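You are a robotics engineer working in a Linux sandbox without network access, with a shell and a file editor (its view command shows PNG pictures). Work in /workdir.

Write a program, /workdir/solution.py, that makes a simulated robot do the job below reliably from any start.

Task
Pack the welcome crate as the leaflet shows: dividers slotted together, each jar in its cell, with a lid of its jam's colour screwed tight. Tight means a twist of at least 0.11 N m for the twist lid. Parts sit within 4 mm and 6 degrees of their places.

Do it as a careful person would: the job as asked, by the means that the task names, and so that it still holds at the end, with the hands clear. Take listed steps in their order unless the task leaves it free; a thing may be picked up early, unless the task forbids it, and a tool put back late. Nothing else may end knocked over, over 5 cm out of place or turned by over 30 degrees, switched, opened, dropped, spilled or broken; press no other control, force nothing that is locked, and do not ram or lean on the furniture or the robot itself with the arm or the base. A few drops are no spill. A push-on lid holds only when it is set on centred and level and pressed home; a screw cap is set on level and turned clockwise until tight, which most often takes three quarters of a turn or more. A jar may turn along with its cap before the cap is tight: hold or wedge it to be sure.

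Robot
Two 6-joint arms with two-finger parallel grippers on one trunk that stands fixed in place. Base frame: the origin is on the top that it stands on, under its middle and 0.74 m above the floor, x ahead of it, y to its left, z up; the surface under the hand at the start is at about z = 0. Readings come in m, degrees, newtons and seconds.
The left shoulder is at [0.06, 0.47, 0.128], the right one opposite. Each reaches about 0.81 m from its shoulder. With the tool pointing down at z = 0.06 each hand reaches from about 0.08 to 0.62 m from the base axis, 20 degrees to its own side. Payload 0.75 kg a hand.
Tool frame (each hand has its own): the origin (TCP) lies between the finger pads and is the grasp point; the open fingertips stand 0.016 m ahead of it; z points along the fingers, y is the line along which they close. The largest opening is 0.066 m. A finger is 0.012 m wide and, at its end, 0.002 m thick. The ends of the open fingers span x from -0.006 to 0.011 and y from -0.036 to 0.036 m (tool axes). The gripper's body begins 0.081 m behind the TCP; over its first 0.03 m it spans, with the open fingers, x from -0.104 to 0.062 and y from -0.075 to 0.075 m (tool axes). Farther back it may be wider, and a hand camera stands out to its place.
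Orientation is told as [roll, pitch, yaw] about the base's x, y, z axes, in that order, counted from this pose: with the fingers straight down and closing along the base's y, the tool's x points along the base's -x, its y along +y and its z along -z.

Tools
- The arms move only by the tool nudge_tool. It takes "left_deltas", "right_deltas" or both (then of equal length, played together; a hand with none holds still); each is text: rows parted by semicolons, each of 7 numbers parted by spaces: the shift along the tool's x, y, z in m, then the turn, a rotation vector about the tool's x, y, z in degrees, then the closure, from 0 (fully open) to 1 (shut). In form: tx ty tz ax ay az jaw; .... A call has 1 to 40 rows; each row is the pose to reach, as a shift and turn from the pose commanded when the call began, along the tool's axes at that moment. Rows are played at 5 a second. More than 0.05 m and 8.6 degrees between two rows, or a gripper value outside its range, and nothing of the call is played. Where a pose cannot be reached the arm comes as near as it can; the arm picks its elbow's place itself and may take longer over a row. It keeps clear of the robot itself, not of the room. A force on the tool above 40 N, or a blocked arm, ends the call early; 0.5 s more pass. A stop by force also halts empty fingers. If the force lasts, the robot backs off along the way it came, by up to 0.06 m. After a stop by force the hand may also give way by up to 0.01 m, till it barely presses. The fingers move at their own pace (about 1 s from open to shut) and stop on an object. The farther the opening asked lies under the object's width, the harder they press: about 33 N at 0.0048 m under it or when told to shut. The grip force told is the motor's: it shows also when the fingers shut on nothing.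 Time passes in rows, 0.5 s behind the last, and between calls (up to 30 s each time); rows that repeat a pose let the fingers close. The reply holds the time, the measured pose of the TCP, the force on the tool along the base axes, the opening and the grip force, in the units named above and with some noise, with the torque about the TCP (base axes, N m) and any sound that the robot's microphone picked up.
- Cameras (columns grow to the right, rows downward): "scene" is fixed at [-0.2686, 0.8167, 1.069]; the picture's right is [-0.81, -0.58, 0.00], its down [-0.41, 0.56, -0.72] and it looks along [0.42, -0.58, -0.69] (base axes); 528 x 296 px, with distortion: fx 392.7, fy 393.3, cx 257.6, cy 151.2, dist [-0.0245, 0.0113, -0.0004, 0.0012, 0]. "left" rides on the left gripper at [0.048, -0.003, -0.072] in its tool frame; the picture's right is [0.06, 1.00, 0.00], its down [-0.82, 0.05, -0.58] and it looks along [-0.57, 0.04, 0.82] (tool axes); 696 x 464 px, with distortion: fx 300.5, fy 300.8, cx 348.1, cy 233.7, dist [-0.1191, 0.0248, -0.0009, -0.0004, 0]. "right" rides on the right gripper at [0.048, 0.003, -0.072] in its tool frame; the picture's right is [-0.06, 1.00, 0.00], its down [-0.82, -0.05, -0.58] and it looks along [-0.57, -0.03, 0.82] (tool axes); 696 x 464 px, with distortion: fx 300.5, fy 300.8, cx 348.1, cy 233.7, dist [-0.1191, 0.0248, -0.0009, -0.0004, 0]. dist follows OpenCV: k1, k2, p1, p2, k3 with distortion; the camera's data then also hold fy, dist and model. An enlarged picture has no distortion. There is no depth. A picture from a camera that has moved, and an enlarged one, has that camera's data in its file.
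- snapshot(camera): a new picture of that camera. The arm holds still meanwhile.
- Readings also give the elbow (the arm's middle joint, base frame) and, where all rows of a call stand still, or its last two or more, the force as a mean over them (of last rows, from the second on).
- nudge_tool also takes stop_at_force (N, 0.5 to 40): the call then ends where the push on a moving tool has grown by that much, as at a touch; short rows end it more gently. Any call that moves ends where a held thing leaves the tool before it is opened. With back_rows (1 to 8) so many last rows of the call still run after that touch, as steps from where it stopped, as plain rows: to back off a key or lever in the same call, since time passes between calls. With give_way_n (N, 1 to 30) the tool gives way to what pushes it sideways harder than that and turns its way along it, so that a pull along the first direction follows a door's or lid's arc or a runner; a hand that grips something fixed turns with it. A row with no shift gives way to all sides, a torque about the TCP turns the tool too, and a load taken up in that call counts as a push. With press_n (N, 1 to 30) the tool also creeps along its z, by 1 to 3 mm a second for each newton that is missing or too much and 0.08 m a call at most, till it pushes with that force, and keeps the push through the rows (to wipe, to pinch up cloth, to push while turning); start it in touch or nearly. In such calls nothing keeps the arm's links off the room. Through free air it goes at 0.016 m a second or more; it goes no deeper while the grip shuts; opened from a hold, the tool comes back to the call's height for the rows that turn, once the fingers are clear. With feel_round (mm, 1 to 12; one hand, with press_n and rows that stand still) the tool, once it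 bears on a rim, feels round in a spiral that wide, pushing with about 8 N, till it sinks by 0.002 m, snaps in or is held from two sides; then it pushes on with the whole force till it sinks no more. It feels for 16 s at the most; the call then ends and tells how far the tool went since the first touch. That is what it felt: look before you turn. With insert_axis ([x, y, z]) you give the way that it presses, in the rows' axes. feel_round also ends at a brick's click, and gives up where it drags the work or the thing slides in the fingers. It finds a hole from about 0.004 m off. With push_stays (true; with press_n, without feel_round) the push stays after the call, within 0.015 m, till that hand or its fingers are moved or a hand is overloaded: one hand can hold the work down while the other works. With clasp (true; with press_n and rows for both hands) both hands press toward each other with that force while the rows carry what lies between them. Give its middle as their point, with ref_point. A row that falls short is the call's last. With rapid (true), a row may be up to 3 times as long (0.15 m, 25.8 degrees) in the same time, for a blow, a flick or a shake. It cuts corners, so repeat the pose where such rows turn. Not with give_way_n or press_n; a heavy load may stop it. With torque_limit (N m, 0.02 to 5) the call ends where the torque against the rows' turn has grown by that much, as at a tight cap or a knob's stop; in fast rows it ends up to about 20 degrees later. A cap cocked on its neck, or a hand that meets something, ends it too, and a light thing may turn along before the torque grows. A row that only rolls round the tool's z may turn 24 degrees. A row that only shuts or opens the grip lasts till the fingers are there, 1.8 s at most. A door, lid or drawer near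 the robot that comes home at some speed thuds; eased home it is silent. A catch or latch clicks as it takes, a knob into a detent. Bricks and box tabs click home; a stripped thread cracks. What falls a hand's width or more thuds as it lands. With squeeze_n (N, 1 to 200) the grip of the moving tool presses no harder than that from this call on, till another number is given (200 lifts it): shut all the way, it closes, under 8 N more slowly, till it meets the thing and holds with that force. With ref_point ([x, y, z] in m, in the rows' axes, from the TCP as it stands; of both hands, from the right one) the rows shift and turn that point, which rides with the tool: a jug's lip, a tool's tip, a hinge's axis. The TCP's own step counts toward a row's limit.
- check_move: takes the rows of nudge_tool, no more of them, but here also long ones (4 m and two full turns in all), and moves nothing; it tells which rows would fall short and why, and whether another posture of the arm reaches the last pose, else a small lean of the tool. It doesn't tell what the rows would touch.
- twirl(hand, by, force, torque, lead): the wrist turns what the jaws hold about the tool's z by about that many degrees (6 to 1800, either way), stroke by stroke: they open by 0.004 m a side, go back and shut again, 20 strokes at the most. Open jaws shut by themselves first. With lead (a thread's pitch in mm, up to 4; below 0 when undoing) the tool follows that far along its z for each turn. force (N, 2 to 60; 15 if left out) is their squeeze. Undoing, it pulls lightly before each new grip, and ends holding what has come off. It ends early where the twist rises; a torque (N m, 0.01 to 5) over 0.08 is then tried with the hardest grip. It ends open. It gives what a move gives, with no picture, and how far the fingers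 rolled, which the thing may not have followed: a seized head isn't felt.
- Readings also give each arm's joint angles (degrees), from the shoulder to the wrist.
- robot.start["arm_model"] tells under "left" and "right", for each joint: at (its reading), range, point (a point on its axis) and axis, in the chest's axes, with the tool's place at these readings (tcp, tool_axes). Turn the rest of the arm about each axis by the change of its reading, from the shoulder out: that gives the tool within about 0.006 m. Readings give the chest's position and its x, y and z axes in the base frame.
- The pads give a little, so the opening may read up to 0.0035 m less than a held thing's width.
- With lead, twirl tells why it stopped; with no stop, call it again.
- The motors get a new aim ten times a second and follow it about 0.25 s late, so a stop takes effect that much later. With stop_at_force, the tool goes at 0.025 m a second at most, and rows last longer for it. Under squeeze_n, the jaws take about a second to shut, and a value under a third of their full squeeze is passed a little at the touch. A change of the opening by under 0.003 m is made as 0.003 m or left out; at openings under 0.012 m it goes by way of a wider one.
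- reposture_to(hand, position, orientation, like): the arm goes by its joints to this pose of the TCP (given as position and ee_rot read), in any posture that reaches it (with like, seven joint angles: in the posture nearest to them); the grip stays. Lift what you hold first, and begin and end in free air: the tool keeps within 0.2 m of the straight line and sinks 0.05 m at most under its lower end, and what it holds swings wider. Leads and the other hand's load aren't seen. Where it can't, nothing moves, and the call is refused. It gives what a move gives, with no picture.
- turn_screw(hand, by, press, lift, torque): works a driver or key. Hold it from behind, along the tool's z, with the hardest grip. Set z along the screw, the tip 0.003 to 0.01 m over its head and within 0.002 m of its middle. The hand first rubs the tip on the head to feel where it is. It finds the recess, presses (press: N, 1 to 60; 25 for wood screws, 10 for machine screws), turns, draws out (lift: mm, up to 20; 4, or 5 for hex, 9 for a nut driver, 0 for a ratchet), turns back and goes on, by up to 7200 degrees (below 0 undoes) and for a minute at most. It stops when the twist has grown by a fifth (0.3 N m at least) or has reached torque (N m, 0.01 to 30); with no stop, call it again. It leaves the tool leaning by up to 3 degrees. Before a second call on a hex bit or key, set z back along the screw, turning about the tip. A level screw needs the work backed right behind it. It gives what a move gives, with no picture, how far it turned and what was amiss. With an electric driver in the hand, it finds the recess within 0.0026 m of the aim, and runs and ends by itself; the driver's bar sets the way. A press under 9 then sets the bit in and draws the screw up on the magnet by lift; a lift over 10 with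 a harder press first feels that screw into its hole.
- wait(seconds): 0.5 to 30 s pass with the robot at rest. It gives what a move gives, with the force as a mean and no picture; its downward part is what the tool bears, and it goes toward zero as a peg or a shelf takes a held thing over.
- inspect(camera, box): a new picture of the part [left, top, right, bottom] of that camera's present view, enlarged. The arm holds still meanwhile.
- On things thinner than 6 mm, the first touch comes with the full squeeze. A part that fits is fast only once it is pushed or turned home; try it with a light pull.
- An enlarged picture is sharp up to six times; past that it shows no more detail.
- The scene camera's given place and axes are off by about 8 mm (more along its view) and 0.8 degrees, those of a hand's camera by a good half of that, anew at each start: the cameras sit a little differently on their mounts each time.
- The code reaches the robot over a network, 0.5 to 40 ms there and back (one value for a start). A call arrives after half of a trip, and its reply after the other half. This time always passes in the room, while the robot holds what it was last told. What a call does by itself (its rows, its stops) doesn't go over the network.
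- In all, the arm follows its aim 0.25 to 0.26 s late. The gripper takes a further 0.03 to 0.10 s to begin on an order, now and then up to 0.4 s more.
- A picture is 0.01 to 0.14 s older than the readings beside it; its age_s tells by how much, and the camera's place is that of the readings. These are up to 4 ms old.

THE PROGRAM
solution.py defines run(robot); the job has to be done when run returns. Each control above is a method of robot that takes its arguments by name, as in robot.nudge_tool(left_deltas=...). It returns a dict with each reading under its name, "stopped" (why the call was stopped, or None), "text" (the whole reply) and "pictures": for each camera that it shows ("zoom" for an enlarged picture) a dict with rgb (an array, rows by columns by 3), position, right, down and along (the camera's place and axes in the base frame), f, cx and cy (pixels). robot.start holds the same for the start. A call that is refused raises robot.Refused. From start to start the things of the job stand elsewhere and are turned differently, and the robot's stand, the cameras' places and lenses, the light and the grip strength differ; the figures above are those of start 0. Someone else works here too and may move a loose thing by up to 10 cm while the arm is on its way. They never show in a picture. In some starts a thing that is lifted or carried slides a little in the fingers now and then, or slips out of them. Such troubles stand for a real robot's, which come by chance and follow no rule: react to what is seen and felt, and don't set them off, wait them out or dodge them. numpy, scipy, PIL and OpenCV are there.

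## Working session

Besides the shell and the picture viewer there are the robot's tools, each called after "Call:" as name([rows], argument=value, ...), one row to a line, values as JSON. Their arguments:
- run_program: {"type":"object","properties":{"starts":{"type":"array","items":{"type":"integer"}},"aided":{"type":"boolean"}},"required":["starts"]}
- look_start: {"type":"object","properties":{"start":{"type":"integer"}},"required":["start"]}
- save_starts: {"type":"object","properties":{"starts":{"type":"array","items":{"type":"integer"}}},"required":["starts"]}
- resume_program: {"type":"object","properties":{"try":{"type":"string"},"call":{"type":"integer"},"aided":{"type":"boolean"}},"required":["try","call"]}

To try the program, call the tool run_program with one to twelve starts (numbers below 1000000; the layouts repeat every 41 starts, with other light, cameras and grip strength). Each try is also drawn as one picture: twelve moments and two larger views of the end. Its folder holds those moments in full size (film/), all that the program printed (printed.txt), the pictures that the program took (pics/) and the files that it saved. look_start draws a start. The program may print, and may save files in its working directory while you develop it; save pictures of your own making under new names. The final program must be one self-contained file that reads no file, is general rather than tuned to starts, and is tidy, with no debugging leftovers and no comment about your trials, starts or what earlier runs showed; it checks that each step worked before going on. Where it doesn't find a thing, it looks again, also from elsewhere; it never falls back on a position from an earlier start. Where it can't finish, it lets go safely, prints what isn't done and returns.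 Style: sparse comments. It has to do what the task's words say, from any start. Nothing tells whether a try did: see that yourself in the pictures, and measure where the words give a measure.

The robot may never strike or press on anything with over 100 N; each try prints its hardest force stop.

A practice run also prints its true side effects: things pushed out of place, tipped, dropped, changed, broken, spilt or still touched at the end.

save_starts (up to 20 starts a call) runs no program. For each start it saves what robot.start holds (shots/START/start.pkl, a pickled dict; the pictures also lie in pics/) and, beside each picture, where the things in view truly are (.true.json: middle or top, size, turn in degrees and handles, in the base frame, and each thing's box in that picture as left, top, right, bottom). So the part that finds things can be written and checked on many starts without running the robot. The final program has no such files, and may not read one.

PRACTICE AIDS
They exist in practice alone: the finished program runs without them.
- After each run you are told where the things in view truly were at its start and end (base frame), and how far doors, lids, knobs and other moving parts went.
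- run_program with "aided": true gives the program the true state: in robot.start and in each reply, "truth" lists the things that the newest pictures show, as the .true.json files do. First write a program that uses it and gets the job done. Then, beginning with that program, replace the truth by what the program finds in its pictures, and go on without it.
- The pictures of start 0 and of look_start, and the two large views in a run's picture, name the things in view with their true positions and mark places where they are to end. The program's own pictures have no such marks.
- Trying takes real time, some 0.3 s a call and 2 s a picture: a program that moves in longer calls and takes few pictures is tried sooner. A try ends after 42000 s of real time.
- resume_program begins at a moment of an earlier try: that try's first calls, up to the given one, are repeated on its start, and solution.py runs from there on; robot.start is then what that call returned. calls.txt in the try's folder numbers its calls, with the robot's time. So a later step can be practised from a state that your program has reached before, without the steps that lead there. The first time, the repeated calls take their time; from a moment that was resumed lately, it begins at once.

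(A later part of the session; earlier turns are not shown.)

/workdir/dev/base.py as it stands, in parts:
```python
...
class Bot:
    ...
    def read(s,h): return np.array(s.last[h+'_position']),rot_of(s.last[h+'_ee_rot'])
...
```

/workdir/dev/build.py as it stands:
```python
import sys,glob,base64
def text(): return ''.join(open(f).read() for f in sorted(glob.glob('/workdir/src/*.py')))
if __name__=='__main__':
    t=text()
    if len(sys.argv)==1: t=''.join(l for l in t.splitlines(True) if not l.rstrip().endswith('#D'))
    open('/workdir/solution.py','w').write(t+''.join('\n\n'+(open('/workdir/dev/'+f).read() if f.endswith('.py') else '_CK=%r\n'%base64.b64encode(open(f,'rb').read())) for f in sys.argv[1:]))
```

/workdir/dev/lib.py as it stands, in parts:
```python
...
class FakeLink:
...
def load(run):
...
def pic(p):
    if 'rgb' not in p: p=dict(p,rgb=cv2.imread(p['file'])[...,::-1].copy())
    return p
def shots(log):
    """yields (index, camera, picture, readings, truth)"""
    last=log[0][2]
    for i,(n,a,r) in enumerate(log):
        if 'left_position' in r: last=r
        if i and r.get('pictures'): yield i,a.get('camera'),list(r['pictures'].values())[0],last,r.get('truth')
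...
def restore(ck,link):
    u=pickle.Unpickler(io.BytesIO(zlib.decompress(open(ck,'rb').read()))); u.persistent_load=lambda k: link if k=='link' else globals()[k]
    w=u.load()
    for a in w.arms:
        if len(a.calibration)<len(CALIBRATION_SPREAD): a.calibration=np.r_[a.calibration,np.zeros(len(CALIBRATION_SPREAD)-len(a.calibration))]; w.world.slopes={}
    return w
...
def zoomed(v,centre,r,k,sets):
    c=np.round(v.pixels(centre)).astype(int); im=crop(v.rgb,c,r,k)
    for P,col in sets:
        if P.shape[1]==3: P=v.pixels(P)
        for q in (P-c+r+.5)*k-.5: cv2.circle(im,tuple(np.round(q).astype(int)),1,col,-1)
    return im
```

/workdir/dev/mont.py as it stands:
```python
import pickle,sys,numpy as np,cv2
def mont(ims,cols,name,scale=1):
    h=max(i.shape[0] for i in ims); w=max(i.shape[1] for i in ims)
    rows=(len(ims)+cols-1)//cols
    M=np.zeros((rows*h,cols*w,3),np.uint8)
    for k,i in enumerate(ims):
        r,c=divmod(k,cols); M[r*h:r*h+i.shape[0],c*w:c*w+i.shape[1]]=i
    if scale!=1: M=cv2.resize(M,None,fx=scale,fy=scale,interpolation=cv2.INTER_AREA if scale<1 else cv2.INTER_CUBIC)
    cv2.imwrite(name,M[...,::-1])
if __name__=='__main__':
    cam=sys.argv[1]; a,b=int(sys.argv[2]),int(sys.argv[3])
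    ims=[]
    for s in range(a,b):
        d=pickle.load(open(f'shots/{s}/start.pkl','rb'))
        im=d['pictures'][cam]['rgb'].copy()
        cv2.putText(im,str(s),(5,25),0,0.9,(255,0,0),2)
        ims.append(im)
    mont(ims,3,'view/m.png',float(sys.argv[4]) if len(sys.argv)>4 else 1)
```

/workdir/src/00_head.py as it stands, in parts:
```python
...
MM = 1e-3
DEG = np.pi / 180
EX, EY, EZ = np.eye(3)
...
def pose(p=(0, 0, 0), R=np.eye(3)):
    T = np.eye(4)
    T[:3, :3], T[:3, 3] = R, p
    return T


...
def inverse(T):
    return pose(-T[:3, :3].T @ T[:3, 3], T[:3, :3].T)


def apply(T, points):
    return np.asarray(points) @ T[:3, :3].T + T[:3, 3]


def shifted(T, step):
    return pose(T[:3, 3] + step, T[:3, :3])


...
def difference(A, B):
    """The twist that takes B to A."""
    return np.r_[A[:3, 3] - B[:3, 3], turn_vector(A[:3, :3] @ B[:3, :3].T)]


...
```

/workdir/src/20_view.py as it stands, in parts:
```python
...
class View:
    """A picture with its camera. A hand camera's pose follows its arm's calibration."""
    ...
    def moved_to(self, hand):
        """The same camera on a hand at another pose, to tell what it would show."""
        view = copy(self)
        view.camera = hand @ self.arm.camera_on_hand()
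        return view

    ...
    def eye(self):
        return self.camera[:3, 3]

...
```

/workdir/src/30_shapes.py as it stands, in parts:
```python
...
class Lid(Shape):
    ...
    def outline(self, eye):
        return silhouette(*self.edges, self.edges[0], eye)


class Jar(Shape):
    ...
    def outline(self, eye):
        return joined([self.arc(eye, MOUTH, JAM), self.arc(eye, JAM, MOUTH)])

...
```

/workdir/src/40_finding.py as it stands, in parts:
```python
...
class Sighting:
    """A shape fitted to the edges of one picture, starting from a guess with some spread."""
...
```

Call:
resume_program(try="022_start9", call=268, aided=true)

```text
start 9: the program ran to its end; ended at 487 s after 46 calls; force stops 0; side effects: none; picture: runs/025_start9/film.png
truly, at the start (base frame, m): welcome crate middle [0.328, 0.058, 0.023], turned -172.0 degrees; long divider middle [0.517, -0.236, 0.027], turned -118.0 degrees; short divider middle [0.481, -0.218, 0.027], turned -118.0 degrees; short divider middle [0.446, -0.199, 0.027], turned -118.0 degrees; small damson jam jar middle [0.222, 0.438, 0.033], turned 95.0 degrees; small damson jam jar middle [0.27, 0.252, 0.033], turned -52.0 degrees; small gooseberry jam jar middle [0.18, 0.299, 0.033], turned -119.0 degrees; small gooseberry jam jar middle [0.115, 0.103, 0.033], turned -143.0 degrees; small marmalade jar middle [0.206, 0.534, 0.033], turned -117.0 degrees; small marmalade jar middle [0.3, 0.346, 0.033], turned -150.0 degrees; twist lid middle [0.34, -0.108, 0.006], turned 159.0 degrees; twist lid middle [0.092, 0.006, 0.006], turned 155.0 degrees; twist lid middle [0.123, -0.147, 0.006], turned 50.0 degrees; twist lid middle [0.174, -0.013, 0.006], turned -174.0 degrees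; twist lid middle [0.22, -0.431, 0.006], turned -68.0 degrees; twist lid middle [0.221, -0.295, 0.006], turned 52.0 degrees
truly, at the end (base frame, m): welcome crate middle [0.312, -0.005, 0.023], turned -173.0 degrees; long divider middle [0.311, -0.005, 0.025], turned 7.0 degrees; short divider middle [0.342, -0.002, 0.025], turned 97.0 degrees; short divider middle [0.28, -0.009, 0.025], turned -84.0 degrees; small damson jam jar middle [0.222, 0.438, 0.033], turned 95.0 degrees; small damson jam jar middle [0.27, 0.252, 0.033], turned -52.0 degrees; small gooseberry jam jar middle [0.18, 0.299, 0.033], turned -119.0 degrees; small gooseberry jam jar middle [0.115, 0.103, 0.033], turned -143.0 degrees; small marmalade jar middle [0.206, 0.534, 0.033], turned -117.0 degrees; small marmalade jar middle [0.3, 0.346, 0.033], turned -150.0 degrees; twist lid middle [0.34, -0.108, 0.006], turned 159.0 degrees; twist lid middle [0.092, 0.006, 0.006], turned 155.0 degrees; twist lid middle [0.123, -0.147, 0.006], turned 50.0 degrees; twist lid middle [0.174, -0.013, 0.006], turned -174.0 degrees; twist lid middle [0.22, -0.431, 0.006], turned -68.0 degrees; twist lid middle [0.221, -0.295, 0.006], turned 52.0 degrees
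damson jar
```

```bash
cd /workdir && grep -h "dropped" runs/025_start9/notes.txt; python dev/build.py trace.py && python -c "compile(open('solution.py').read(),'s','exec')" && cat > dev/sum.py <<'E'
import sys,re,glob,collections
for f in sorted(glob.glob(f'/workdir/runs/{sys.argv[1]}*/notes.txt')):
    L=open(f).read().split('\n'); name=f.split('/')[-2]
    tr=[l for l in L if 'TROUBLE' in l or 'LOST' in l or 'Error' in l]; cuts=sum('CUT' in l for l in L)
    c=collections.OrderedDict()
    for l in tr: c.setdefault(l[l.find(']')+2:][:90].replace('TROUBLE ',''),[]).append(l[1:l.find(']')])
    p=open(f.replace('notes.txt','printed.txt')).read().strip().split('\n')[-1][:60]
    print(name,p,'| cuts',cuts,'search',sum('] search' in l for l in L),'|','; '.join(f'{k} @{",".join(v[:3])}'+(f' x{len(v)}' if len(v)>3 else '') for k,v in c.items()))
E
```

```text
[5] dropped 0.9846153846153847 1.0 [-0.81 -2.77  1.41 -0.01  0.04 -0.  ]
```

Call:
run_program(starts=[4,38,13,15,17,18,19,21,22,23,25,26], aided=true)

```text
start 4: the program ran to its end; ended at 1266 s after 878 calls; force stops 0; side effects: none; picture: runs/026_start4/film.png
truly, at the start (base frame, m): welcome crate middle [0.37, -0.019, 0.023], turned -174.0 degrees; long divider middle [0.471, -0.357, 0.027], turned -82.0 degrees; short divider middle [0.432, -0.362, 0.027], turned -82.0 degrees; short divider middle [0.392, -0.368, 0.027], turned -82.0 degrees; small damson jam jar middle [0.127, -0.015, 0.033], turned -82.0 degrees; small damson jam jar middle [0.172, -0.125, 0.033], turned -170.0 degrees; small gooseberry jam jar middle [0.124, 0.079, 0.033], turned 142.0 degrees; small gooseberry jam jar middle [0.302, 0.348, 0.033], turned 16.0 degrees; small marmalade jar middle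 [0.314, 0.119, 0.033], turned 60.0 degrees; small marmalade jar middle [0.181, 0.234, 0.033], turned 3.0 degrees; twist lid middle [0.561, -0.476, 0.006], turned 179.0 degrees; twist lid middle [0.548, -0.328, 0.006], turned 12.0 degrees; twist lid middle [0.308, -0.221, 0.006], turned 156.0 degrees; twist lid middle [0.316, -0.368, 0.006], turned -66.0 degrees; twist lid middle [0.289, -0.529, 0.006], turned -153.0 degrees; twist lid middle [0.213, -0.362, 0.006], turned -17.0 degrees
truly, at the end (base frame, m): welcome crate middle [0.313, -0.044, 0.023], turned -175.0 degrees; long divider middle [0.312, -0.045, 0.025], turned -175.0 degrees; short divider middle [0.343, -0.042, 0.025], turned -84.0 degrees; short divider middle [0.281, -0.048, 0.025], turned 95.0 degrees; small damson jam jar middle [0.377, -0.069, 0.039], turned -150.0 degrees; small damson jam jar middle [0.369, -0.008, 0.039], turned 137.0 degrees; small gooseberry jam jar middle [0.315, -0.077, 0.039], turned 92.0 degrees; small gooseberry jam jar middle [0.309, -0.012, 0.039], turned -21.0 degrees; small marmalade jar middle [0.253, -0.081, 0.039], turned 174.0 degrees; small marmalade jar middle [0.248, -0.019, 0.039], turned -19.0 degrees; twist lid middle [0.377, -0.069, 0.069], turned 65.0 degrees; twist lid middle [0.369, -0.008, 0.069], turned -113.0 degrees; twist lid middle [0.315, -0.077, 0.069], turned 19.0 degrees; twist lid middle [0.309, -0.012, 0.069], turned -170.0 degrees; twist lid middle [0.253, -0.081, 0.069], turned 135.0 degrees; twist lid middle [0.248, -0.019, 0.069], turned -131.0 degrees
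short divider: the divider did not go home
The crate is packed.

start 38: the program ran to its end; ended at 1499 s after 1082 calls; force stops 3, the hardest at 40 N; side effects: none; picture: runs/026_start38/film.png
truly, at the start (base frame, m): welcome crate middle [0.235, 0.154, 0.023], turned 28.0 degrees; long divider middle [0.398, -0.025, 0.027], turned -89.0 degrees; short divider middle [0.358, -0.026, 0.027], turned -89.0 degrees; short divider middle [0.318, -0.026, 0.027], turned -89.0 degrees; small damson jam jar middle [0.512, 0.4, 0.033], turned 75.0 degrees; small damson jam jar middle [0.273, 0.456, 0.033], turned 48.0 degrees; small gooseberry jam jar middle [0.367, 0.401, 0.033], turned 45.0 degrees; small gooseberry jam jar middle [0.137, 0.334, 0.033], turned -171.0 degrees; small marmalade jar middle [0.458, 0.189, 0.033], turned 24.0 degrees; small marmalade jar middle [0.266, 0.338, 0.033], turned 151.0 degrees; twist lid middle [0.073, 0.092, 0.006], turned 11.0 degrees; twist lid middle [0.546, -0.087, 0.006], turned 56.0 degrees; twist lid middle [0.453, -0.172, 0.006], turned -169.0 degrees; twist lid middle [0.274, -0.224, 0.006], turned -93.0 degrees; twist lid middle [0.286, -0.369, 0.006], turned -50.0 degrees; twist lid middle [0.089, -0.226, 0.006], turned -8.0 degrees
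truly, at the end (base frame, m): welcome crate middle [0.218, 0.044, 0.023], turned 72.0 degrees; long divider middle [0.218, 0.044, 0.025], turned -108.0 degrees; short divider middle [0.228, 0.073, 0.025], turned -18.0 degrees; short divider middle [0.209, 0.014, 0.025], turned 162.0 degrees; small damson jam jar middle [0.207, 0.115, 0.039], turned 23.0 degrees; small damson jam jar middle [0.266, 0.094, 0.039], turned -17.0 degrees; small gooseberry jam jar middle [0.247, 0.035, 0.039], turned -14.0 degrees; small gooseberry jam jar middle [0.188, 0.053, 0.039], turned 161.0 degrees; small marmalade jar middle [0.228, -0.023, 0.039], turned -31.0 degrees; small marmalade jar middle [0.169, -0.004, 0.039], turned 95.0 degrees; twist lid middle [0.266, 0.094, 0.069], turned 5.0 degrees; twist lid middle [0.207, 0.115, 0.069], turned -77.0 degrees; twist lid middle [0.247, 0.035, 0.069], turned 69.0 degrees; twist lid middle [0.188, 0.053, 0.069], turned 152.0 degrees; twist lid middle [0.228, -0.023, 0.069], turned -156.0 degrees; twist lid middle [0.169, -0.004, 0.069], turned 134.0 degrees
short divider: the divider did not go home
short divider: the divider did not go home
damson jar: the damson jar does not show where it was
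damson lid: the fingers missed the lid
The crate is packed.

start 13: the program ran to its end; ended at 1155 s after 878 calls; force stops 1, the hardest at 40 N; side effects: none; picture: runs/026_start13/film.png
truly, at the start (base frame, m): welcome crate middle [0.34, -0.175, 0.023], turned 90.0 degrees; long divider middle [0.488, -0.362, 0.027], turned -61.0 degrees; short divider middle [0.453, -0.381, 0.027], turned -61.0 degrees; short divider middle [0.418, -0.401, 0.027], turned -61.0 degrees; small damson jam jar middle [0.429, 0.273, 0.033], turned -156.0 degrees; small damson jam jar middle [0.261, 0.018, 0.033], turned 112.0 degrees; small gooseberry jam jar middle [0.209, 0.308, 0.033], turned -2.0 degrees; small gooseberry jam jar middle [0.152, 0.051, 0.033], turned 16.0 degrees; small marmalade jar middle [0.369, 0.439, 0.033], turned 89.0 degrees; small marmalade jar middle [0.323, 0.127, 0.033], turned -82.0 degrees; twist lid middle [0.066, -0.115, 0.006], turned 81.0 degrees; twist lid middle [0.589, -0.288, 0.006], turned 43.0 degrees; twist lid middle [0.077, -0.242, 0.006], turned -29.0 degrees; twist lid middle [0.197, -0.106, 0.006], turned -128.0 degrees; twist lid middle [0.485, 0.037, 0.006], turned 59.0 degrees; divider stand middle [0.453, -0.381, 0.01], turned -61.0 degrees
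truly, at the end (base frame, m): welcome crate middle [0.337, -0.177, 0.023], turned 91.0 degrees; long divider middle [0.337, -0.176, 0.025], turned 91.0 degrees; short divider middle [0.336, -0.145, 0.025], turned -1.0 degrees; short divider middle [0.338, -0.207, 0.025], turned -1.0 degrees; small damson jam jar middle [0.366, -0.117, 0.039], turned -36.0 degrees; small damson jam jar middle [0.304, -0.115, 0.039], turned 85.0 degrees; small gooseberry jam jar middle [0.306, -0.176, 0.039], turned -69.0 degrees; small gooseberry jam jar middle [0.366, -0.176, 0.039], turned -36.0 degrees; small marmalade jar middle [0.368, -0.239, 0.039], turned -13.0 degrees; small marmalade jar middle [0.305, -0.237, 0.039], turned -97.0 degrees; twist lid middle [0.304, -0.115, 0.069], turned 177.0 degrees; twist lid middle [0.366, -0.117, 0.069], turned -150.0 degrees; twist lid middle [0.366, -0.176, 0.069], turned -90.0 degrees; twist lid middle [0.306, -0.176, 0.069], turned 114.0 degrees; twist lid middle [0.305, -0.237, 0.069], turned 64.0 degrees; twist lid middle [0.368, -0.239, 0.069], turned -170.0 degrees
The crate is packed.

start 15: the program ran to its end; ended at 1084 s after 831 calls; force stops 0; side effects: none; picture: runs/026_start15/film.png
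truly, at the start (base frame, m): welcome crate middle [0.355, 0.046, 0.023], turned -96.0 degrees; long divider middle [0.492, -0.283, 0.027], turned -74.0 degrees; short divider middle [0.453, -0.294, 0.027], turned -74.0 degrees; short divider middle [0.415, -0.305, 0.027], turned -74.0 degrees; small damson jam jar middle [0.16, 0.007, 0.033], turned 147.0 degrees; small damson jam jar middle [0.431, 0.208, 0.033], turned 60.0 degrees; small gooseberry jam jar middle [0.282, 0.202, 0.033], turned -163.0 degrees; small gooseberry jam jar middle [0.369, 0.456, 0.033], turned 53.0 degrees; small marmalade jar middle [0.482, 0.028, 0.033], turned 113.0 degrees; small marmalade jar middle [0.067, 0.281, 0.033], turned -12.0 degrees; twist lid middle [0.208, -0.333, 0.006], turned 97.0 degrees; twist lid middle [0.015, -0.148, 0.006], turned -97.0 degrees; twist lid middle [0.265, -0.263, 0.006], turned 3.0 degrees; twist lid middle [0.163, -0.105, 0.006], turned -83.0 degrees; twist lid middle [0.516, -0.131, 0.006], turned -145.0 degrees; twist lid middle [0.425, -0.125, 0.006], turned 29.0 degrees
truly, at the end (base frame, m): welcome crate middle [0.297, -0.038, 0.023], turned -141.0 degrees; long divider middle [0.296, -0.038, 0.025], turned -141.0 degrees; short divider middle [0.321, -0.018, 0.025], turned -51.0 degrees; short divider middle [0.272, -0.057, 0.025], turned -52.0 degrees; small damson jam jar middle [0.365, -0.025, 0.039], turned 114.0 degrees; small damson jam jar middle [0.323, 0.026, 0.039], turned -6.0 degrees; small gooseberry jam jar middle [0.277, -0.012, 0.039], turned 157.0 degrees; small gooseberry jam jar middle [0.316, -0.063, 0.039], turned -175.0 degrees; small marmalade jar middle [0.269, -0.102, 0.039], turned 80.0 degrees; small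 marmalade jar middle [0.229, -0.05, 0.039], turned -1.0 degrees; twist lid middle [0.323, 0.026, 0.069], turned -47.0 degrees; twist lid middle [0.365, -0.025, 0.069], turned 113.0 degrees; twist lid middle [0.277, -0.012, 0.069], turned -127.0 degrees; twist lid middle [0.316, -0.063, 0.069], turned 140.0 degrees; twist lid middle [0.269, -0.102, 0.069], turned 95.0 degrees; twist lid middle [0.229, -0.05, 0.069], turned -98.0 degrees
The crate is packed.

start 17: the program ran to its end; ended at 1051 s after 784 calls; force stops 0; side effects: none; picture: runs/026_start17/film.png
truly, at the start (base frame, m): welcome crate middle [0.274, -0.009, 0.023], turned 84.0 degrees; long divider middle [0.467, -0.348, 0.027], turned -51.0 degrees; short divider middle [0.436, -0.373, 0.027], turned -51.0 degrees; short divider middle [0.405, -0.398, 0.027], turned -51.0 degrees; small damson jam jar middle [0.115, -0.035, 0.033], turned 171.0 degrees; small damson jam jar middle [0.127, 0.047, 0.033], turned 165.0 degrees; small gooseberry jam jar middle [0.45, 0.195, 0.033], turned 19.0 degrees; small gooseberry jam jar middle [0.429, 0.316, 0.033], turned -154.0 degrees; small marmalade jar middle [0.313, 0.321, 0.033], turned -87.0 degrees; small marmalade jar middle [0.174, 0.305, 0.033], turned -174.0 degrees; twist lid middle [0.329, -0.255, 0.006], turned -160.0 degrees; twist lid middle [0.686, -0.328, 0.006], turned 63.0 degrees; twist lid middle [0.124, -0.346, 0.006], turned -5.0 degrees; twist lid middle [0.361, -0.509, 0.006], turned 61.0 degrees; twist lid middle [0.411, -0.139, 0.006], turned 76.0 degrees; twist lid middle [0.422, -0.21, 0.006], turned -84.0 degrees
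truly, at the end (base frame, m): welcome crate middle [0.272, -0.012, 0.023], turned 84.0 degrees; long divider middle [0.271, -0.012, 0.025], turned 84.0 degrees; short divider middle [0.275, 0.018, 0.025], turned -7.0 degrees; short divider middle [0.268, -0.043, 0.025], turned -6.0 degrees; small damson jam jar middle [0.307, 0.047, 0.039], turned 158.0 degrees; small damson jam jar middle [0.249, 0.051, 0.039], turned 152.0 degrees; small gooseberry jam jar middle [0.24, -0.011, 0.039], turned -31.0 degrees; small gooseberry jam jar middle [0.301, -0.015, 0.039], turned 141.0 degrees; small marmalade jar middle [0.232, -0.072, 0.039], turned -144.0 degrees; small marmalade jar middle [0.294, -0.077, 0.039], turned -39.0 degrees; twist lid middle [0.249, 0.051, 0.069], turned 65.0 degrees; twist lid middle [0.307, 0.047, 0.069], turned -21.0 degrees; twist lid middle [0.24, -0.011, 0.069], turned -147.0 degrees; twist lid middle [0.301, -0.015, 0.069], turned -28.0 degrees; twist lid middle [0.294, -0.077, 0.069], turned -60.0 degrees; twist lid middle [0.232, -0.072, 0.069], turned 153.0 degrees
The crate is packed.

start 18: the program ran to its end; ended at 1197 s after 898 calls; force stops 2, the hardest at 40 N; side effects: none; picture: runs/026_start18/film.png
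truly, at the start (base frame, m): welcome crate middle [0.326, -0.096, 0.023], turned -85.0 degrees; long divider middle [0.563, -0.37, 0.027], turned -100.0 degrees; short divider middle [0.523, -0.363, 0.027], turned -100.0 degrees; short divider middle [0.484, -0.356, 0.027], turned -100.0 degrees; small damson jam jar middle [0.478, 0.057, 0.033], turned -93.0 degrees; small damson jam jar middle [0.424, 0.394, 0.033], turned -18.0 degrees; small gooseberry jam jar middle [0.399, 0.203, 0.033], turned 73.0 degrees; small gooseberry jam jar middle [0.194, 0.186, 0.033], turned 53.0 degrees; small marmalade jar middle [0.561, 0.298, 0.033], turned -134.0 degrees; small marmalade jar middle [0.094, 0.24, 0.033], turned 171.0 degrees; twist lid middle [0.093, -0.168, 0.006], turned 105.0 degrees; twist lid middle [0.186, -0.345, 0.006], turned 4.0 degrees; twist lid middle [0.198, -0.241, 0.006], turned -162.0 degrees; twist lid middle [0.256, -0.409, 0.006], turned 6.0 degrees; twist lid middle [0.407, -0.475, 0.006], turned 22.0 degrees; twist lid middle [0.252, 0.102, 0.006], turned 105.0 degrees
truly, at the end (base frame, m): welcome crate middle [0.265, -0.044, 0.023], turned 3.0 degrees; long divider middle [0.265, -0.044, 0.025], turned 3.0 degrees; short divider middle [0.295, -0.042, 0.025], turned 94.0 degrees; short divider middle [0.234, -0.046, 0.025], turned -87.0 degrees; small damson jam jar middle [0.326, -0.01, 0.039], turned -126.0 degrees; small damson jam jar middle [0.329, -0.07, 0.039], turned 48.0 degrees; small gooseberry jam jar middle [0.267, -0.076, 0.039], turned 153.0 degrees; small gooseberry jam jar middle [0.265, -0.012, 0.039], turned 36.0 degrees; small marmalade jar middle [0.206, -0.077, 0.039], turned 147.0 degrees; small marmalade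 jar middle [0.2, -0.016, 0.039], turned 162.0 degrees; twist lid middle [0.326, -0.01, 0.069], turned -73.0 degrees; twist lid middle [0.329, -0.07, 0.069], turned -128.0 degrees; twist lid middle [0.265, -0.012, 0.069], turned 27.0 degrees; twist lid middle [0.267, -0.076, 0.069], turned -120.0 degrees; twist lid middle [0.206, -0.077, 0.069], turned -67.0 degrees; twist lid middle [0.2, -0.016, 0.069], turned -60.0 degrees
long divider: the divider did not go home
short divider: the divider did not go home
gooseberry lid: the gooseberry lid does not show where it was
The crate is packed.

start 19: the program ran to its end; ended at 1158 s after 863 calls; force stops 0; side effects: none; picture: runs/026_start19/film.png
truly, at the start (base frame, m): welcome crate middle [0.405, 0.021, 0.023], turned 109.0 degrees; long divider middle [0.419, -0.385, 0.027], turned -122.0 degrees; short divider middle [0.385, -0.364, 0.027], turned -122.0 degrees; short divider middle [0.351, -0.342, 0.027], turned -122.0 degrees; small damson jam jar middle [0.187, 0.146, 0.033], turned 30.0 degrees; small damson jam jar middle [0.275, 0.181, 0.033], turned 87.0 degrees; small gooseberry jam jar middle [0.438, 0.268, 0.033], turned -151.0 degrees; small gooseberry jam jar middle [0.421, 0.368, 0.033], turned 45.0 degrees; small marmalade jar middle [0.217, 0.343, 0.033], turned -95.0 degrees; small marmalade jar middle [0.356, 0.229, 0.033], turned -170.0 degrees; twist lid middle [0.108, 0.02, 0.006], turned -100.0 degrees; twist lid middle [0.195, -0.285, 0.006], turned -94.0 degrees; twist lid middle [0.185, -0.375, 0.006], turned -163.0 degrees; twist lid middle [0.38, -0.221, 0.006], turned 178.0 degrees; twist lid middle [0.273, -0.139, 0.006], turned -77.0 degrees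; twist lid middle [0.634, -0.236, 0.006], turned 83.0 degrees
truly, at the end (base frame, m): welcome crate middle [0.234, 0.009, 0.023], turned 109.0 degrees; long divider middle [0.234, 0.009, 0.025], turned -71.0 degrees; short divider middle [0.223, 0.038, 0.025], turned -160.0 degrees; short divider middle [0.244, -0.02, 0.025], turned -161.0 degrees; small damson jam jar middle [0.184, 0.058, 0.039], turned -11.0 degrees; small damson jam jar middle [0.242, 0.078, 0.039], turned 71.0 degrees; small gooseberry jam jar middle [0.204, 0.0, 0.039], turned 155.0 degrees; small gooseberry jam jar middle [0.263, 0.021, 0.039], turned -40.0 degrees; small marmalade jar middle [0.284, -0.039, 0.039], turned -158.0 degrees; small marmalade jar middle [0.226, -0.06, 0.039], turned 136.0 degrees; twist lid middle [0.242, 0.078, 0.069], turned 36.0 degrees; twist lid middle [0.184, 0.058, 0.069], turned 124.0 degrees; twist lid middle [0.263, 0.021, 0.069], turned 81.0 degrees; twist lid middle [0.204, 0.0, 0.069], turned 70.0 degrees; twist lid middle [0.284, -0.039, 0.069], turned 94.0 degrees; twist lid middle [0.226, -0.06, 0.069], turned -16.0 degrees
gooseberry lid: the lid has been moved
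The crate is packed.

start 21: the program ran to its end; ended at 1112 s after 833 calls; force stops 0; side effects: none; picture: runs/026_start21/film.png
truly, at the start (base frame, m): welcome crate middle [0.197, -0.046, 0.023], turned -12.0 degrees; long divider middle [0.525, -0.284, 0.027], turned -64.0 degrees; short divider middle [0.489, -0.302, 0.027], turned -64.0 degrees; short divider middle [0.453, -0.32, 0.027], turned -64.0 degrees; small damson jam jar middle [0.216, 0.138, 0.033], turned 139.0 degrees; small damson jam jar middle [0.319, 0.105, 0.033], turned 1.0 degrees; small gooseberry jam jar middle [0.083, 0.268, 0.033], turned -68.0 degrees; small gooseberry jam jar middle [0.266, 0.468, 0.033], turned 31.0 degrees; small marmalade jar middle [0.088, 0.139, 0.033], turned -68.0 degrees; small marmalade jar middle [0.277, 0.311, 0.033], turned 74.0 degrees; twist lid middle [0.187, -0.278, 0.006], turned 101.0 degrees; twist lid middle [0.315, -0.356, 0.006], turned 94.0 degrees; twist lid middle [0.404, -0.142, 0.006], turned 122.0 degrees; twist lid middle [0.266, -0.205, 0.006], turned -126.0 degrees; twist lid middle [0.188, -0.386, 0.006], turned -168.0 degrees; twist lid middle [0.048, -0.314, 0.006], turned 131.0 degrees
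truly, at the end (base frame, m): welcome crate middle [0.251, -0.039, 0.023], turned -13.0 degrees; long divider middle [0.251, -0.039, 0.025], turned -13.0 degrees; short divider middle [0.221, -0.032, 0.025], turned 77.0 degrees; short divider middle [0.281, -0.046, 0.025], turned 79.0 degrees; small damson jam jar middle [0.186, -0.056, 0.039], turned 105.0 degrees; small damson jam jar middle [0.197, 0.005, 0.039], turned -29.0 degrees; small gooseberry jam jar middle [0.245, -0.068, 0.039], turned 161.0 degrees; small gooseberry jam jar middle [0.258, -0.008, 0.039], turned -61.0 degrees; small marmalade jar middle [0.304, -0.083, 0.039], turned -72.0 degrees; small marmalade jar middle [0.317, -0.02, 0.039], turned 49.0 degrees; twist lid middle [0.186, -0.056, 0.069], turned -40.0 degrees; twist lid middle [0.197, 0.005, 0.069], turned -2.0 degrees; twist lid middle [0.258, -0.008, 0.069], turned -13.0 degrees; twist lid middle [0.245, -0.068, 0.069], turned 104.0 degrees; twist lid middle [0.317, -0.02, 0.069], turned 69.0 degrees; twist lid middle [0.304, -0.083, 0.069], turned -61.0 degrees
The crate is packed.

start 22: the program ran to its end; ended at 1084 s after 828 calls; force stops 0; side effects: none; picture: runs/026_start22/film.png
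truly, at the start (base frame, m): welcome crate middle [0.183, 0.023, 0.023], turned -49.0 degrees; long divider middle [0.524, -0.251, 0.027], turned -81.0 degrees; short divider middle [0.484, -0.258, 0.027], turned -81.0 degrees; short divider middle [0.445, -0.264, 0.027], turned -81.0 degrees; small damson jam jar middle [0.403, 0.112, 0.033], turned -146.0 degrees; small damson jam jar middle [0.526, 0.453, 0.033], turned -84.0 degrees; small gooseberry jam jar middle [0.492, 0.22, 0.033], turned -23.0 degrees; small gooseberry jam jar middle [0.176, 0.238, 0.033], turned 98.0 degrees; small marmalade jar middle [0.262, 0.247, 0.033], turned 114.0 degrees; small marmalade jar middle [0.432, 0.32, 0.033], turned -51.0 degrees; twist lid middle [0.038, -0.312, 0.006], turned 91.0 degrees; twist lid middle [0.044, -0.169, 0.006], turned -168.0 degrees; twist lid middle [0.168, -0.323, 0.006], turned 165.0 degrees; twist lid middle [0.308, -0.256, 0.006], turned -48.0 degrees; twist lid middle [0.203, -0.174, 0.006], turned 117.0 degrees; twist lid middle [0.416, -0.053, 0.006], turned 120.0 degrees
truly, at the end (base frame, m): welcome crate middle [0.249, -0.009, 0.023], turned -50.0 degrees; long divider middle [0.249, -0.009, 0.025], turned -50.0 degrees; short divider middle [0.229, 0.014, 0.025], turned -141.0 degrees; short divider middle [0.269, -0.033, 0.025], turned -139.0 degrees; small damson jam jar middle [0.185, 0.02, 0.039], turned 165.0 degrees; small damson jam jar middle [0.232, 0.06, 0.039], turned -125.0 degrees; small gooseberry jam jar middle [0.274, 0.012, 0.039], turned -76.0 degrees; small gooseberry jam jar middle [0.225, -0.028, 0.039], turned 79.0 degrees; small marmalade jar middle [0.265, -0.076, 0.039], turned -126.0 degrees; small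 marmalade jar middle [0.313, -0.039, 0.039], turned 35.0 degrees; twist lid middle [0.232, 0.06, 0.069], turned -100.0 degrees; twist lid middle [0.185, 0.02, 0.069], turned 29.0 degrees; twist lid middle [0.225, -0.028, 0.069], turned 35.0 degrees; twist lid middle [0.274, 0.012, 0.069], turned 174.0 degrees; twist lid middle [0.265, -0.076, 0.069], turned -29.0 degrees; twist lid middle [0.313, -0.039, 0.069], turned -9.0 degrees
damson jar: it slipped out of the fingers
The crate is packed.

start 23: the program ran to its end; ended at 1154 s after 893 calls; force stops 1, the hardest at 40 N; side effects: none; picture: runs/026_start23/film.png
truly, at the start (base frame, m): welcome crate middle [0.36, -0.057, 0.023], turned 42.0 degrees; long divider middle [0.529, -0.467, 0.027], turned -113.0 degrees; short divider middle [0.492, -0.451, 0.027], turned -113.0 degrees; short divider middle [0.455, -0.435, 0.027], turned -113.0 degrees; small damson jam jar middle [0.105, -0.237, 0.033], turned 16.0 degrees; small damson jam jar middle [0.158, 0.048, 0.033], turned 117.0 degrees; small gooseberry jam jar middle [0.175, -0.037, 0.033], turned 116.0 degrees; small gooseberry jam jar middle [0.14, 0.182, 0.033], turned 35.0 degrees; small marmalade jar middle [0.47, 0.125, 0.033], turned 19.0 degrees; small marmalade jar middle [0.256, 0.202, 0.033], turned -21.0 degrees; twist lid middle [0.373, -0.488, 0.006], turned 143.0 degrees; twist lid middle [0.242, -0.377, 0.006], turned 74.0 degrees; twist lid middle [0.127, -0.596, 0.006], turned 101.0 degrees; twist lid middle [0.391, -0.23, 0.006], turned -9.0 degrees; twist lid middle [0.265, -0.484, 0.006], turned 83.0 degrees; twist lid middle [0.364, -0.313, 0.006], turned 82.0 degrees
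truly, at the end (base frame, m): welcome crate middle [0.317, -0.052, 0.023], turned -3.0 degrees; long divider middle [0.317, -0.052, 0.025], turned 177.0 degrees; short divider middle [0.349, -0.054, 0.025], turned -92.0 degrees; short divider middle [0.287, -0.051, 0.025], turned -93.0 degrees; small damson jam jar middle [0.379, -0.024, 0.039], turned -33.0 degrees; small damson jam jar middle [0.379, -0.087, 0.039], turned 64.0 degrees; small gooseberry jam jar middle [0.318, -0.085, 0.039], turned 70.0 degrees; small gooseberry jam jar middle [0.318, -0.019, 0.039], turned 28.0 degrees; small marmalade jar middle [0.255, -0.079, 0.039], turned -33.0 degrees; small marmalade jar middle [0.258, -0.018, 0.039], turned -51.0 degrees; twist lid middle [0.379, -0.087, 0.069], turned 37.0 degrees; twist lid middle [0.379, -0.024, 0.069], turned -73.0 degrees; twist lid middle [0.318, -0.085, 0.069], turned 66.0 degrees; twist lid middle [0.318, -0.019, 0.069], turned -137.0 degrees; twist lid middle [0.255, -0.079, 0.069], turned -12.0 degrees; twist lid middle [0.258, -0.018, 0.069], turned -47.0 degrees
gooseberry lid: the fingers missed the lid
The crate is packed.

start 25: the program ran to its end; ended at 989 s after 799 calls; force stops 11, the hardest at 61 N; side effects: none; picture: runs/026_start25/film.png
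truly, at the start (base frame, m): welcome crate middle [0.323, 0.046, 0.023], turned -169.0 degrees; long divider middle [0.522, -0.258, 0.027], turned -102.0 degrees; short divider middle [0.483, -0.25, 0.027], turned -102.0 degrees; short divider middle [0.444, -0.241, 0.027], turned -102.0 degrees; small damson jam jar middle [0.248, 0.192, 0.033], turned -40.0 degrees; small damson jam jar middle [-0.035, 0.311, 0.033], turned -180.0 degrees; small gooseberry jam jar middle [-0.003, 0.23, 0.033], turned -120.0 degrees; small gooseberry jam jar middle [0.336, 0.277, 0.033], turned -88.0 degrees; small marmalade jar middle [0.344, 0.185, 0.033], turned -12.0 degrees; small marmalade jar middle [0.15, 0.078, 0.033], turned -17.0 degrees; twist lid middle [0.151, -0.091, 0.006], turned -99.0 degrees; twist lid middle [0.111, -0.202, 0.006], turned -65.0 degrees; twist lid middle [0.304, -0.224, 0.006], turned 83.0 degrees; twist lid middle [0.169, -0.304, 0.006], turned 69.0 degrees; twist lid middle [0.228, -0.175, 0.006], turned 65.0 degrees; twist lid middle [0.089, 0.18, 0.006], turned 126.0 degrees
truly, at the end (base frame, m): welcome crate middle [0.285, -0.019, 0.023], turned -170.0 degrees; long divider middle [0.285, -0.019, 0.025], turned 10.0 degrees; short divider middle [0.315, -0.014, 0.025], turned -77.0 degrees; short divider middle [0.254, -0.025, 0.025], turned -80.0 degrees; small damson jam jar middle [0.342, 0.021, 0.039], turned -64.0 degrees; small damson jam jar middle [0.351, -0.039, 0.039], turned 5.0 degrees; small gooseberry jam jar middle [0.18, -0.263, 0.033], turned 92.0 degrees; small gooseberry jam jar middle [0.293, -0.047, 0.039], turned 15.0 degrees; small marmalade jar middle [0.229, -0.059, 0.039], turned -17.0 degrees; small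 marmalade jar middle [0.218, 0.0, 0.039], turned -7.0 degrees; twist lid middle [0.342, 0.021, 0.069], turned 136.0 degrees; twist lid middle [0.351, -0.039, 0.069], turned 105.0 degrees; twist lid middle [0.304, -0.224, 0.006], turned 83.0 degrees; twist lid middle [0.18, -0.263, 0.066], turned 22.0 degrees; twist lid middle [0.228, -0.175, 0.006], turned 65.0 degrees; twist lid middle [0.089, 0.18, 0.006], turned 126.0 degrees
marmalade jar: it slipped out of the fingers
marmalade jar: the marmalade jar does not show where it was
gooseberry lid: the lid did not go onto the neck
gooseberry lid: the right arm could not get to [ 0.27 -0.05  0.14]
gooseberry lid: the right arm could not get to [ 0.27 -0.05  0.14]
gooseberry lid: the right arm could not get to [ 0.27 -0.05  0.14]
gooseberry lid: the right arm could not get to [ 0.27 -0.05  0.14]
gooseberry lid: the right arm could not get to [ 0.27 -0.05  0.14]
gooseberry lid: the right arm could not get to [ 0.27 -0.05  0.14]
gooseberry lid: the right arm could not get to [ 0.27 -0.05  0.14]
gooseberry lid: the right arm could not get to [ 0.27 -0.05  0.14]
gooseberry lid: the right arm could not get to [ 0.27 -0.05  0.14]
putting down: the right arm could not get to [ 0.12 -0.13  0.05]
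putting down: the right arm could not get to [ 0.12 -0.18  0.05]
putting down: the right arm could not get to [ 0.13 -0.23  0.05]
putting down: something is in the way on the table
putting down: it slipped out of the fingers
Not done: gooseberry lid, gooseberry lid, marmalade lid, marmalade lid

start 26: the program ran to its end; ended at 1071 s after 815 calls; force stops 0; side effects: none; picture: runs/026_start26/film.png
truly, at the start (base frame, m): welcome crate middle [0.311, 0.048, 0.023], turned -88.0 degrees; long divider middle [0.501, -0.257, 0.027], turned -84.0 degrees; short divider middle [0.461, -0.261, 0.027], turned -84.0 degrees; short divider middle [0.422, -0.266, 0.027], turned -84.0 degrees; small damson jam jar middle [0.176, 0.044, 0.033], turned -151.0 degrees; small damson jam jar middle [0.378, 0.255, 0.033], turned -43.0 degrees; small gooseberry jam jar middle [0.473, 0.267, 0.033], turned -111.0 degrees; small gooseberry jam jar middle [0.494, 0.161, 0.033], turned 127.0 degrees; small marmalade jar middle [0.303, 0.44, 0.033], turned 50.0 degrees; small marmalade jar middle [0.09, 0.34, 0.033], turned -91.0 degrees; twist lid middle [0.333, -0.348, 0.006], turned -89.0 degrees; twist lid middle [0.301, -0.13, 0.006], turned 74.0 degrees; twist lid middle [0.579, -0.222, 0.006], turned 32.0 degrees; twist lid middle [0.18, -0.359, 0.006], turned 165.0 degrees; twist lid middle [0.444, -0.026, 0.006], turned 114.0 degrees; twist lid middle [0.425, -0.128, 0.006], turned 162.0 degrees
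truly, at the end (base frame, m): welcome crate middle [0.263, -0.035, 0.023], turned -133.0 degrees; long divider middle [0.263, -0.035, 0.025], turned -133.0 degrees; short divider middle [0.284, -0.012, 0.025], turned -41.0 degrees; short divider middle [0.242, -0.058, 0.025], turned -43.0 degrees; small damson jam jar middle [0.28, 0.032, 0.039], turned -155.0 degrees; small damson jam jar middle [0.326, -0.01, 0.039], turned -84.0 degrees; small gooseberry jam jar middle [0.285, -0.056, 0.039], turned -40.0 degrees; small gooseberry jam jar middle [0.239, -0.015, 0.039], turned 55.0 degrees; small marmalade jar middle [0.243, -0.1, 0.039], turned 121.0 degrees; small marmalade jar middle [0.197, -0.058, 0.039], turned -11.0 degrees; twist lid middle [0.326, -0.01, 0.069], turned 150.0 degrees; twist lid middle [0.28, 0.032, 0.069], turned -79.0 degrees; twist lid middle [0.239, -0.015, 0.069], turned -6.0 degrees; twist lid middle [0.285, -0.056, 0.069], turned 29.0 degrees; twist lid middle [0.243, -0.1, 0.069], turned -26.0 degrees; twist lid middle [0.197, -0.058, 0.069], turned 40.0 degrees
The crate is packed.
```

```bash
cd /workdir; python dev/sum.py 026 | cut -c1-330; n=$(grep -n "did not go onto" runs/026_start25/notes.txt | head -1 | cut -d: -f1); sed -n "$((n-16)),$((n+5))p" runs/026_start25/notes.txt | cut -c1-200
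```

```text
026_start13 The crate is packed. | cuts 1 search 0 | 
026_start15 The crate is packed. | cuts 0 search 0 | 
026_start17 The crate is packed. | cuts 0 search 2 | 
026_start18 The crate is packed. | cuts 2 search 1 | long divider the divider did not go home @110; short divider the divider did not go home @195; LOST lid gooseberry [ 0.19 -0.24  0.  ] @670; gooseberry lid the gooseberry lid does not show where it was @670
026_start19 The crate is packed. | cuts 0 search 0 | gooseberry lid the lid has been moved @665
026_start21 The crate is packed. | cuts 0 search 8 | 
026_start22 The crate is packed. | cuts 1 search 1 | damson jar it slipped out of the fingers @275
026_start23 The crate is packed. | cuts 2 search 7 | gooseberry lid the fingers missed the lid @706
026_start25 Not done: gooseberry lid, gooseberry lid, marmalade lid, mar | cuts 13 search 2 | marmalade jar it slipped out of the fingers @455; LOST jar marmalade [0.34 0.19 0.  ] @467; marmalade jar the marmalade jar does not show where it was @467; gooseberry lid the lid did not go onto the neck @672; gooseberry lid the right 
026_start26 The crate is packed. | cuts 0 search 0 | 
026_start38 The crate is packed. | cuts 3 search 9 | short divider the divider did not go home @199,278; LOST jar damson [0.51 0.4  0.  ] @329; damson jar the damson jar does not show where it was @329; damson lid the fingers missed the lid @653
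026_start4 The crate is packed. | cuts 4 search 15 | short divider the divider did not go home @267
[632] lid covers 1.0
[632] done TRUE der(0,0,25 y0) der(-30,0,25 y0) der(31,1,25 y-1) jar(-64,-30,39) jar(-63,30,39) jar(-1,-33,39) jar(-1,30,39) jar(61,29,39) jar(62,-31,39) lid(-64,-30,69) lid(-63,30,69)
[632] ===== gooseberry lid t 802.8
[636] measure lid 0.85 1.00 [-1.27 -1.02  0.7 ] 2.6976406363665077e-16 doubt [0.12 0.22 2.81]
[640] measure lid 1.00 1.00 [-0.84 -0.68  0.43] -6.364259825374484e-16 doubt [0.08 0.09 3.98]
[641]   lower [-0.64  0.34  2.69] Fz 7.9
[642]   lower [-0.26  0.95  1.35] Fz 7.6
[643]   lower [-0.63 -0.07  1.69] Fz 8.7
[648] grab lid right 0 [-0.   -0.1  -0.42] width 47.3
[652] in hand lid 0.95 0.77 [ 0.27  0.45 -0.23] [ 0.02 -1.55 -0.  ] doubt [0.12 0.08 0.28 0.79 1.22 0.99] w 47.3 TRUE [-2.2 -7.2 -0.8] tilt 1
[656] in hand lid 0.61 0.79 [-0.19 -0.39  3.68] [ 0.12  2.61 -0.  ] doubt [0.17 0.09 0.33 0.64 1.27 0.99] w 46.5 TRUE [7.9 2.6 3.5] tilt 0
[656] jar in cell 1.00 1.00 [-0.21  1.91  0.1 ] [0.49 0.54 0.98]
[664]   lower [0.12 0.65 2.74] Fz 5.9
[665]   lower [0.13 0.73 5.05] Fz 10.7
[666]   lower [0.23 0.72 4.83] Fz 10.6
[670] in hand lid 0.62 0.77 [ 0.06 -0.01  3.07] [-0.06  2.77  0.  ] doubt [0.21 0.13 0.42 0.81 1.41 0.99] w 46.5 TRUE [8.2 2.  4.5] tilt 1
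[672] TROUBLE gooseberry lid the lid did not go onto the neck
[672] ===== gooseberry lid t 848.2
[679] TROUBLE gooseberry lid the right arm could not get to [ 0.27 -0.05  0.14]
[679] ===== gooseberry lid t 857.2
[688] TROUBLE gooseberry lid the right arm could not get to [ 0.27 -0.05  0.14]
[688] ===== gooseberry lid t 865.6
```

```bash
cd /workdir && cat > dev/t5.py <<'E'
from lib import *
def note(*a): pass
ims=[]
for run,ck,js in (('026_start25',632,(652,656,670)),('022_start0',None,(817,822,832))):
    log=load(run); L=FakeLink(log[0][2]); cks=sorted(glob.glob(f'/workdir/runs/{run}/ck*.ck'),key=lambda f:int(f.split('ck')[-2][:-1]))
    w=restore([c for c in cks if int(c.split('ck')[-2][:-1])>js[1]][0],L); held=inverse(w.hold.local); print(run,held[:3,3]*1e3)
    for i,c,p,last,tr in shots(log):
        if i in js:
            L.last=last; arm=w.arms[c=='right']; v=View(pic(p),arm).moved_to(np.eye(4))
            for sz in (1,2.5):
                S=[Sighting(v,w.hold.shape,held,np.array([3*MM,MM,sz*MM,DEG,3*DEG,DEG]),3*MM,start=shifted(held,EZ*z*MM)) for z in (0,3,6)]
                print(i,sz,*['%.2f %s %s'%(s.agrees,difference(s.pose,held)[:3]*1e3,difference(s.pose,held)[3:5]/DEG) for s in S],sep=' | ')
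            s=max(S,key=lambda s:s.agrees)
            ims.append(zoomed(v,s.pose[:3,3],130,2,[(apply(s.pose,s.shape.outline(apply(inverse(s.pose),v.eye))[0]),(255,0,0))]))
mont(ims,3,'/workdir/view/m.png')
E
python dev/t5.py
```

```text
026_start25 [ 0.49  0.39 21.81]
652 | 1 | 0.97 [-0.03  0.02  0.07] [ 0.06 -0.3 ] | 0.97 [-0.03  0.02  0.06] [ 0.07 -0.29] | 0.97 [-0.03  0.02  0.07] [ 0.07 -0.32]
652 | 2.5 | 0.97 [-0.03  0.02  0.08] [ 0.07 -0.35] | 0.97 [-0.03  0.02  0.06] [ 0.08 -0.31] | 0.97 [-0.03  0.02  0.08] [ 0.07 -0.35]
656 | 1 | 0.61 [-0.19 -0.39  3.68] [0.12 2.61] | 0.59 [-0.11 -0.37  3.6 ] [0.09 2.66] | 0.57 [-0.12 -0.37  3.6 ] [0.11 2.69]
656 | 2.5 | 0.63 [-0.48 -0.36  4.32] [0.05 0.9 ] | 0.63 [-0.5  -0.35  4.35] [0.03 0.8 ] | 0.63 [-0.49 -0.35  4.33] [0.03 0.83]
670 | 1 | 0.62 [ 0.06 -0.01  3.07] [-0.06  2.77] | 0.54 [ 0.43 -0.02  2.59] [-0.07  3.12] | 0.64 [ 0.46 -0.1   2.59] [-0.32  2.99]
670 | 2.5 | 0.76 [-1.14 -0.12  4.78] [0.19 0.93] | 0.76 [-1.14 -0.13  4.8 ] [0.27 0.53] | 0.59 [-0.52 -0.11  4.16] [-0.09 -0.04]
022_start0 [ 0.52  0.22 22.62]
817 | 1 | 1.00 [ 0.2   0.28 -0.14] [-0.05 -0.45] | 0.97 [ 0.2   0.27 -0.15] [-0.1 -0.4] | 1.00 [ 0.2   0.28 -0.14] [-0.06 -0.42]
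817 | 2.5 | 0.97 [ 0.2   0.28 -0.14] [-0.05 -0.39] | 0.97 [ 0.21  0.27 -0.17] [-0.08 -0.34] | 0.97 [ 0.21  0.27 -0.17] [-0.09 -0.32]
822 | 1 | 0.90 [-0.01 -0.01  0.01] [-0.01 -0.  ] | 0.90 [-0.01 -0.01  0.02] [ 0.   -0.01] | 0.90 [-0.01 -0.01  0.01] [-0.03  0.  ]
822 | 2.5 | 0.90 [-0.01 -0.01  0.02] [-0.01 -0.04] | 0.90 [-0.01 -0.01  0.01] [-0.02  0.02] | 0.90 [-0.01 -0.01  0.01] [-0.02  0.04]
832 | 1 | 0.92 [0.02 0.35 2.63] [0.2  2.57] | 0.92 [0.02 0.35 2.63] [0.2  2.58] | 0.92 [0.02 0.35 2.63] [0.2  2.57]
832 | 2.5 | 0.95 [-0.26  0.24  3.2 ] [0.09 1.16] | 0.95 [-0.25  0.25  3.19] [0.09 1.17] | 0.95 [-0.25  0.25  3.19] [0.11 1.19]
```

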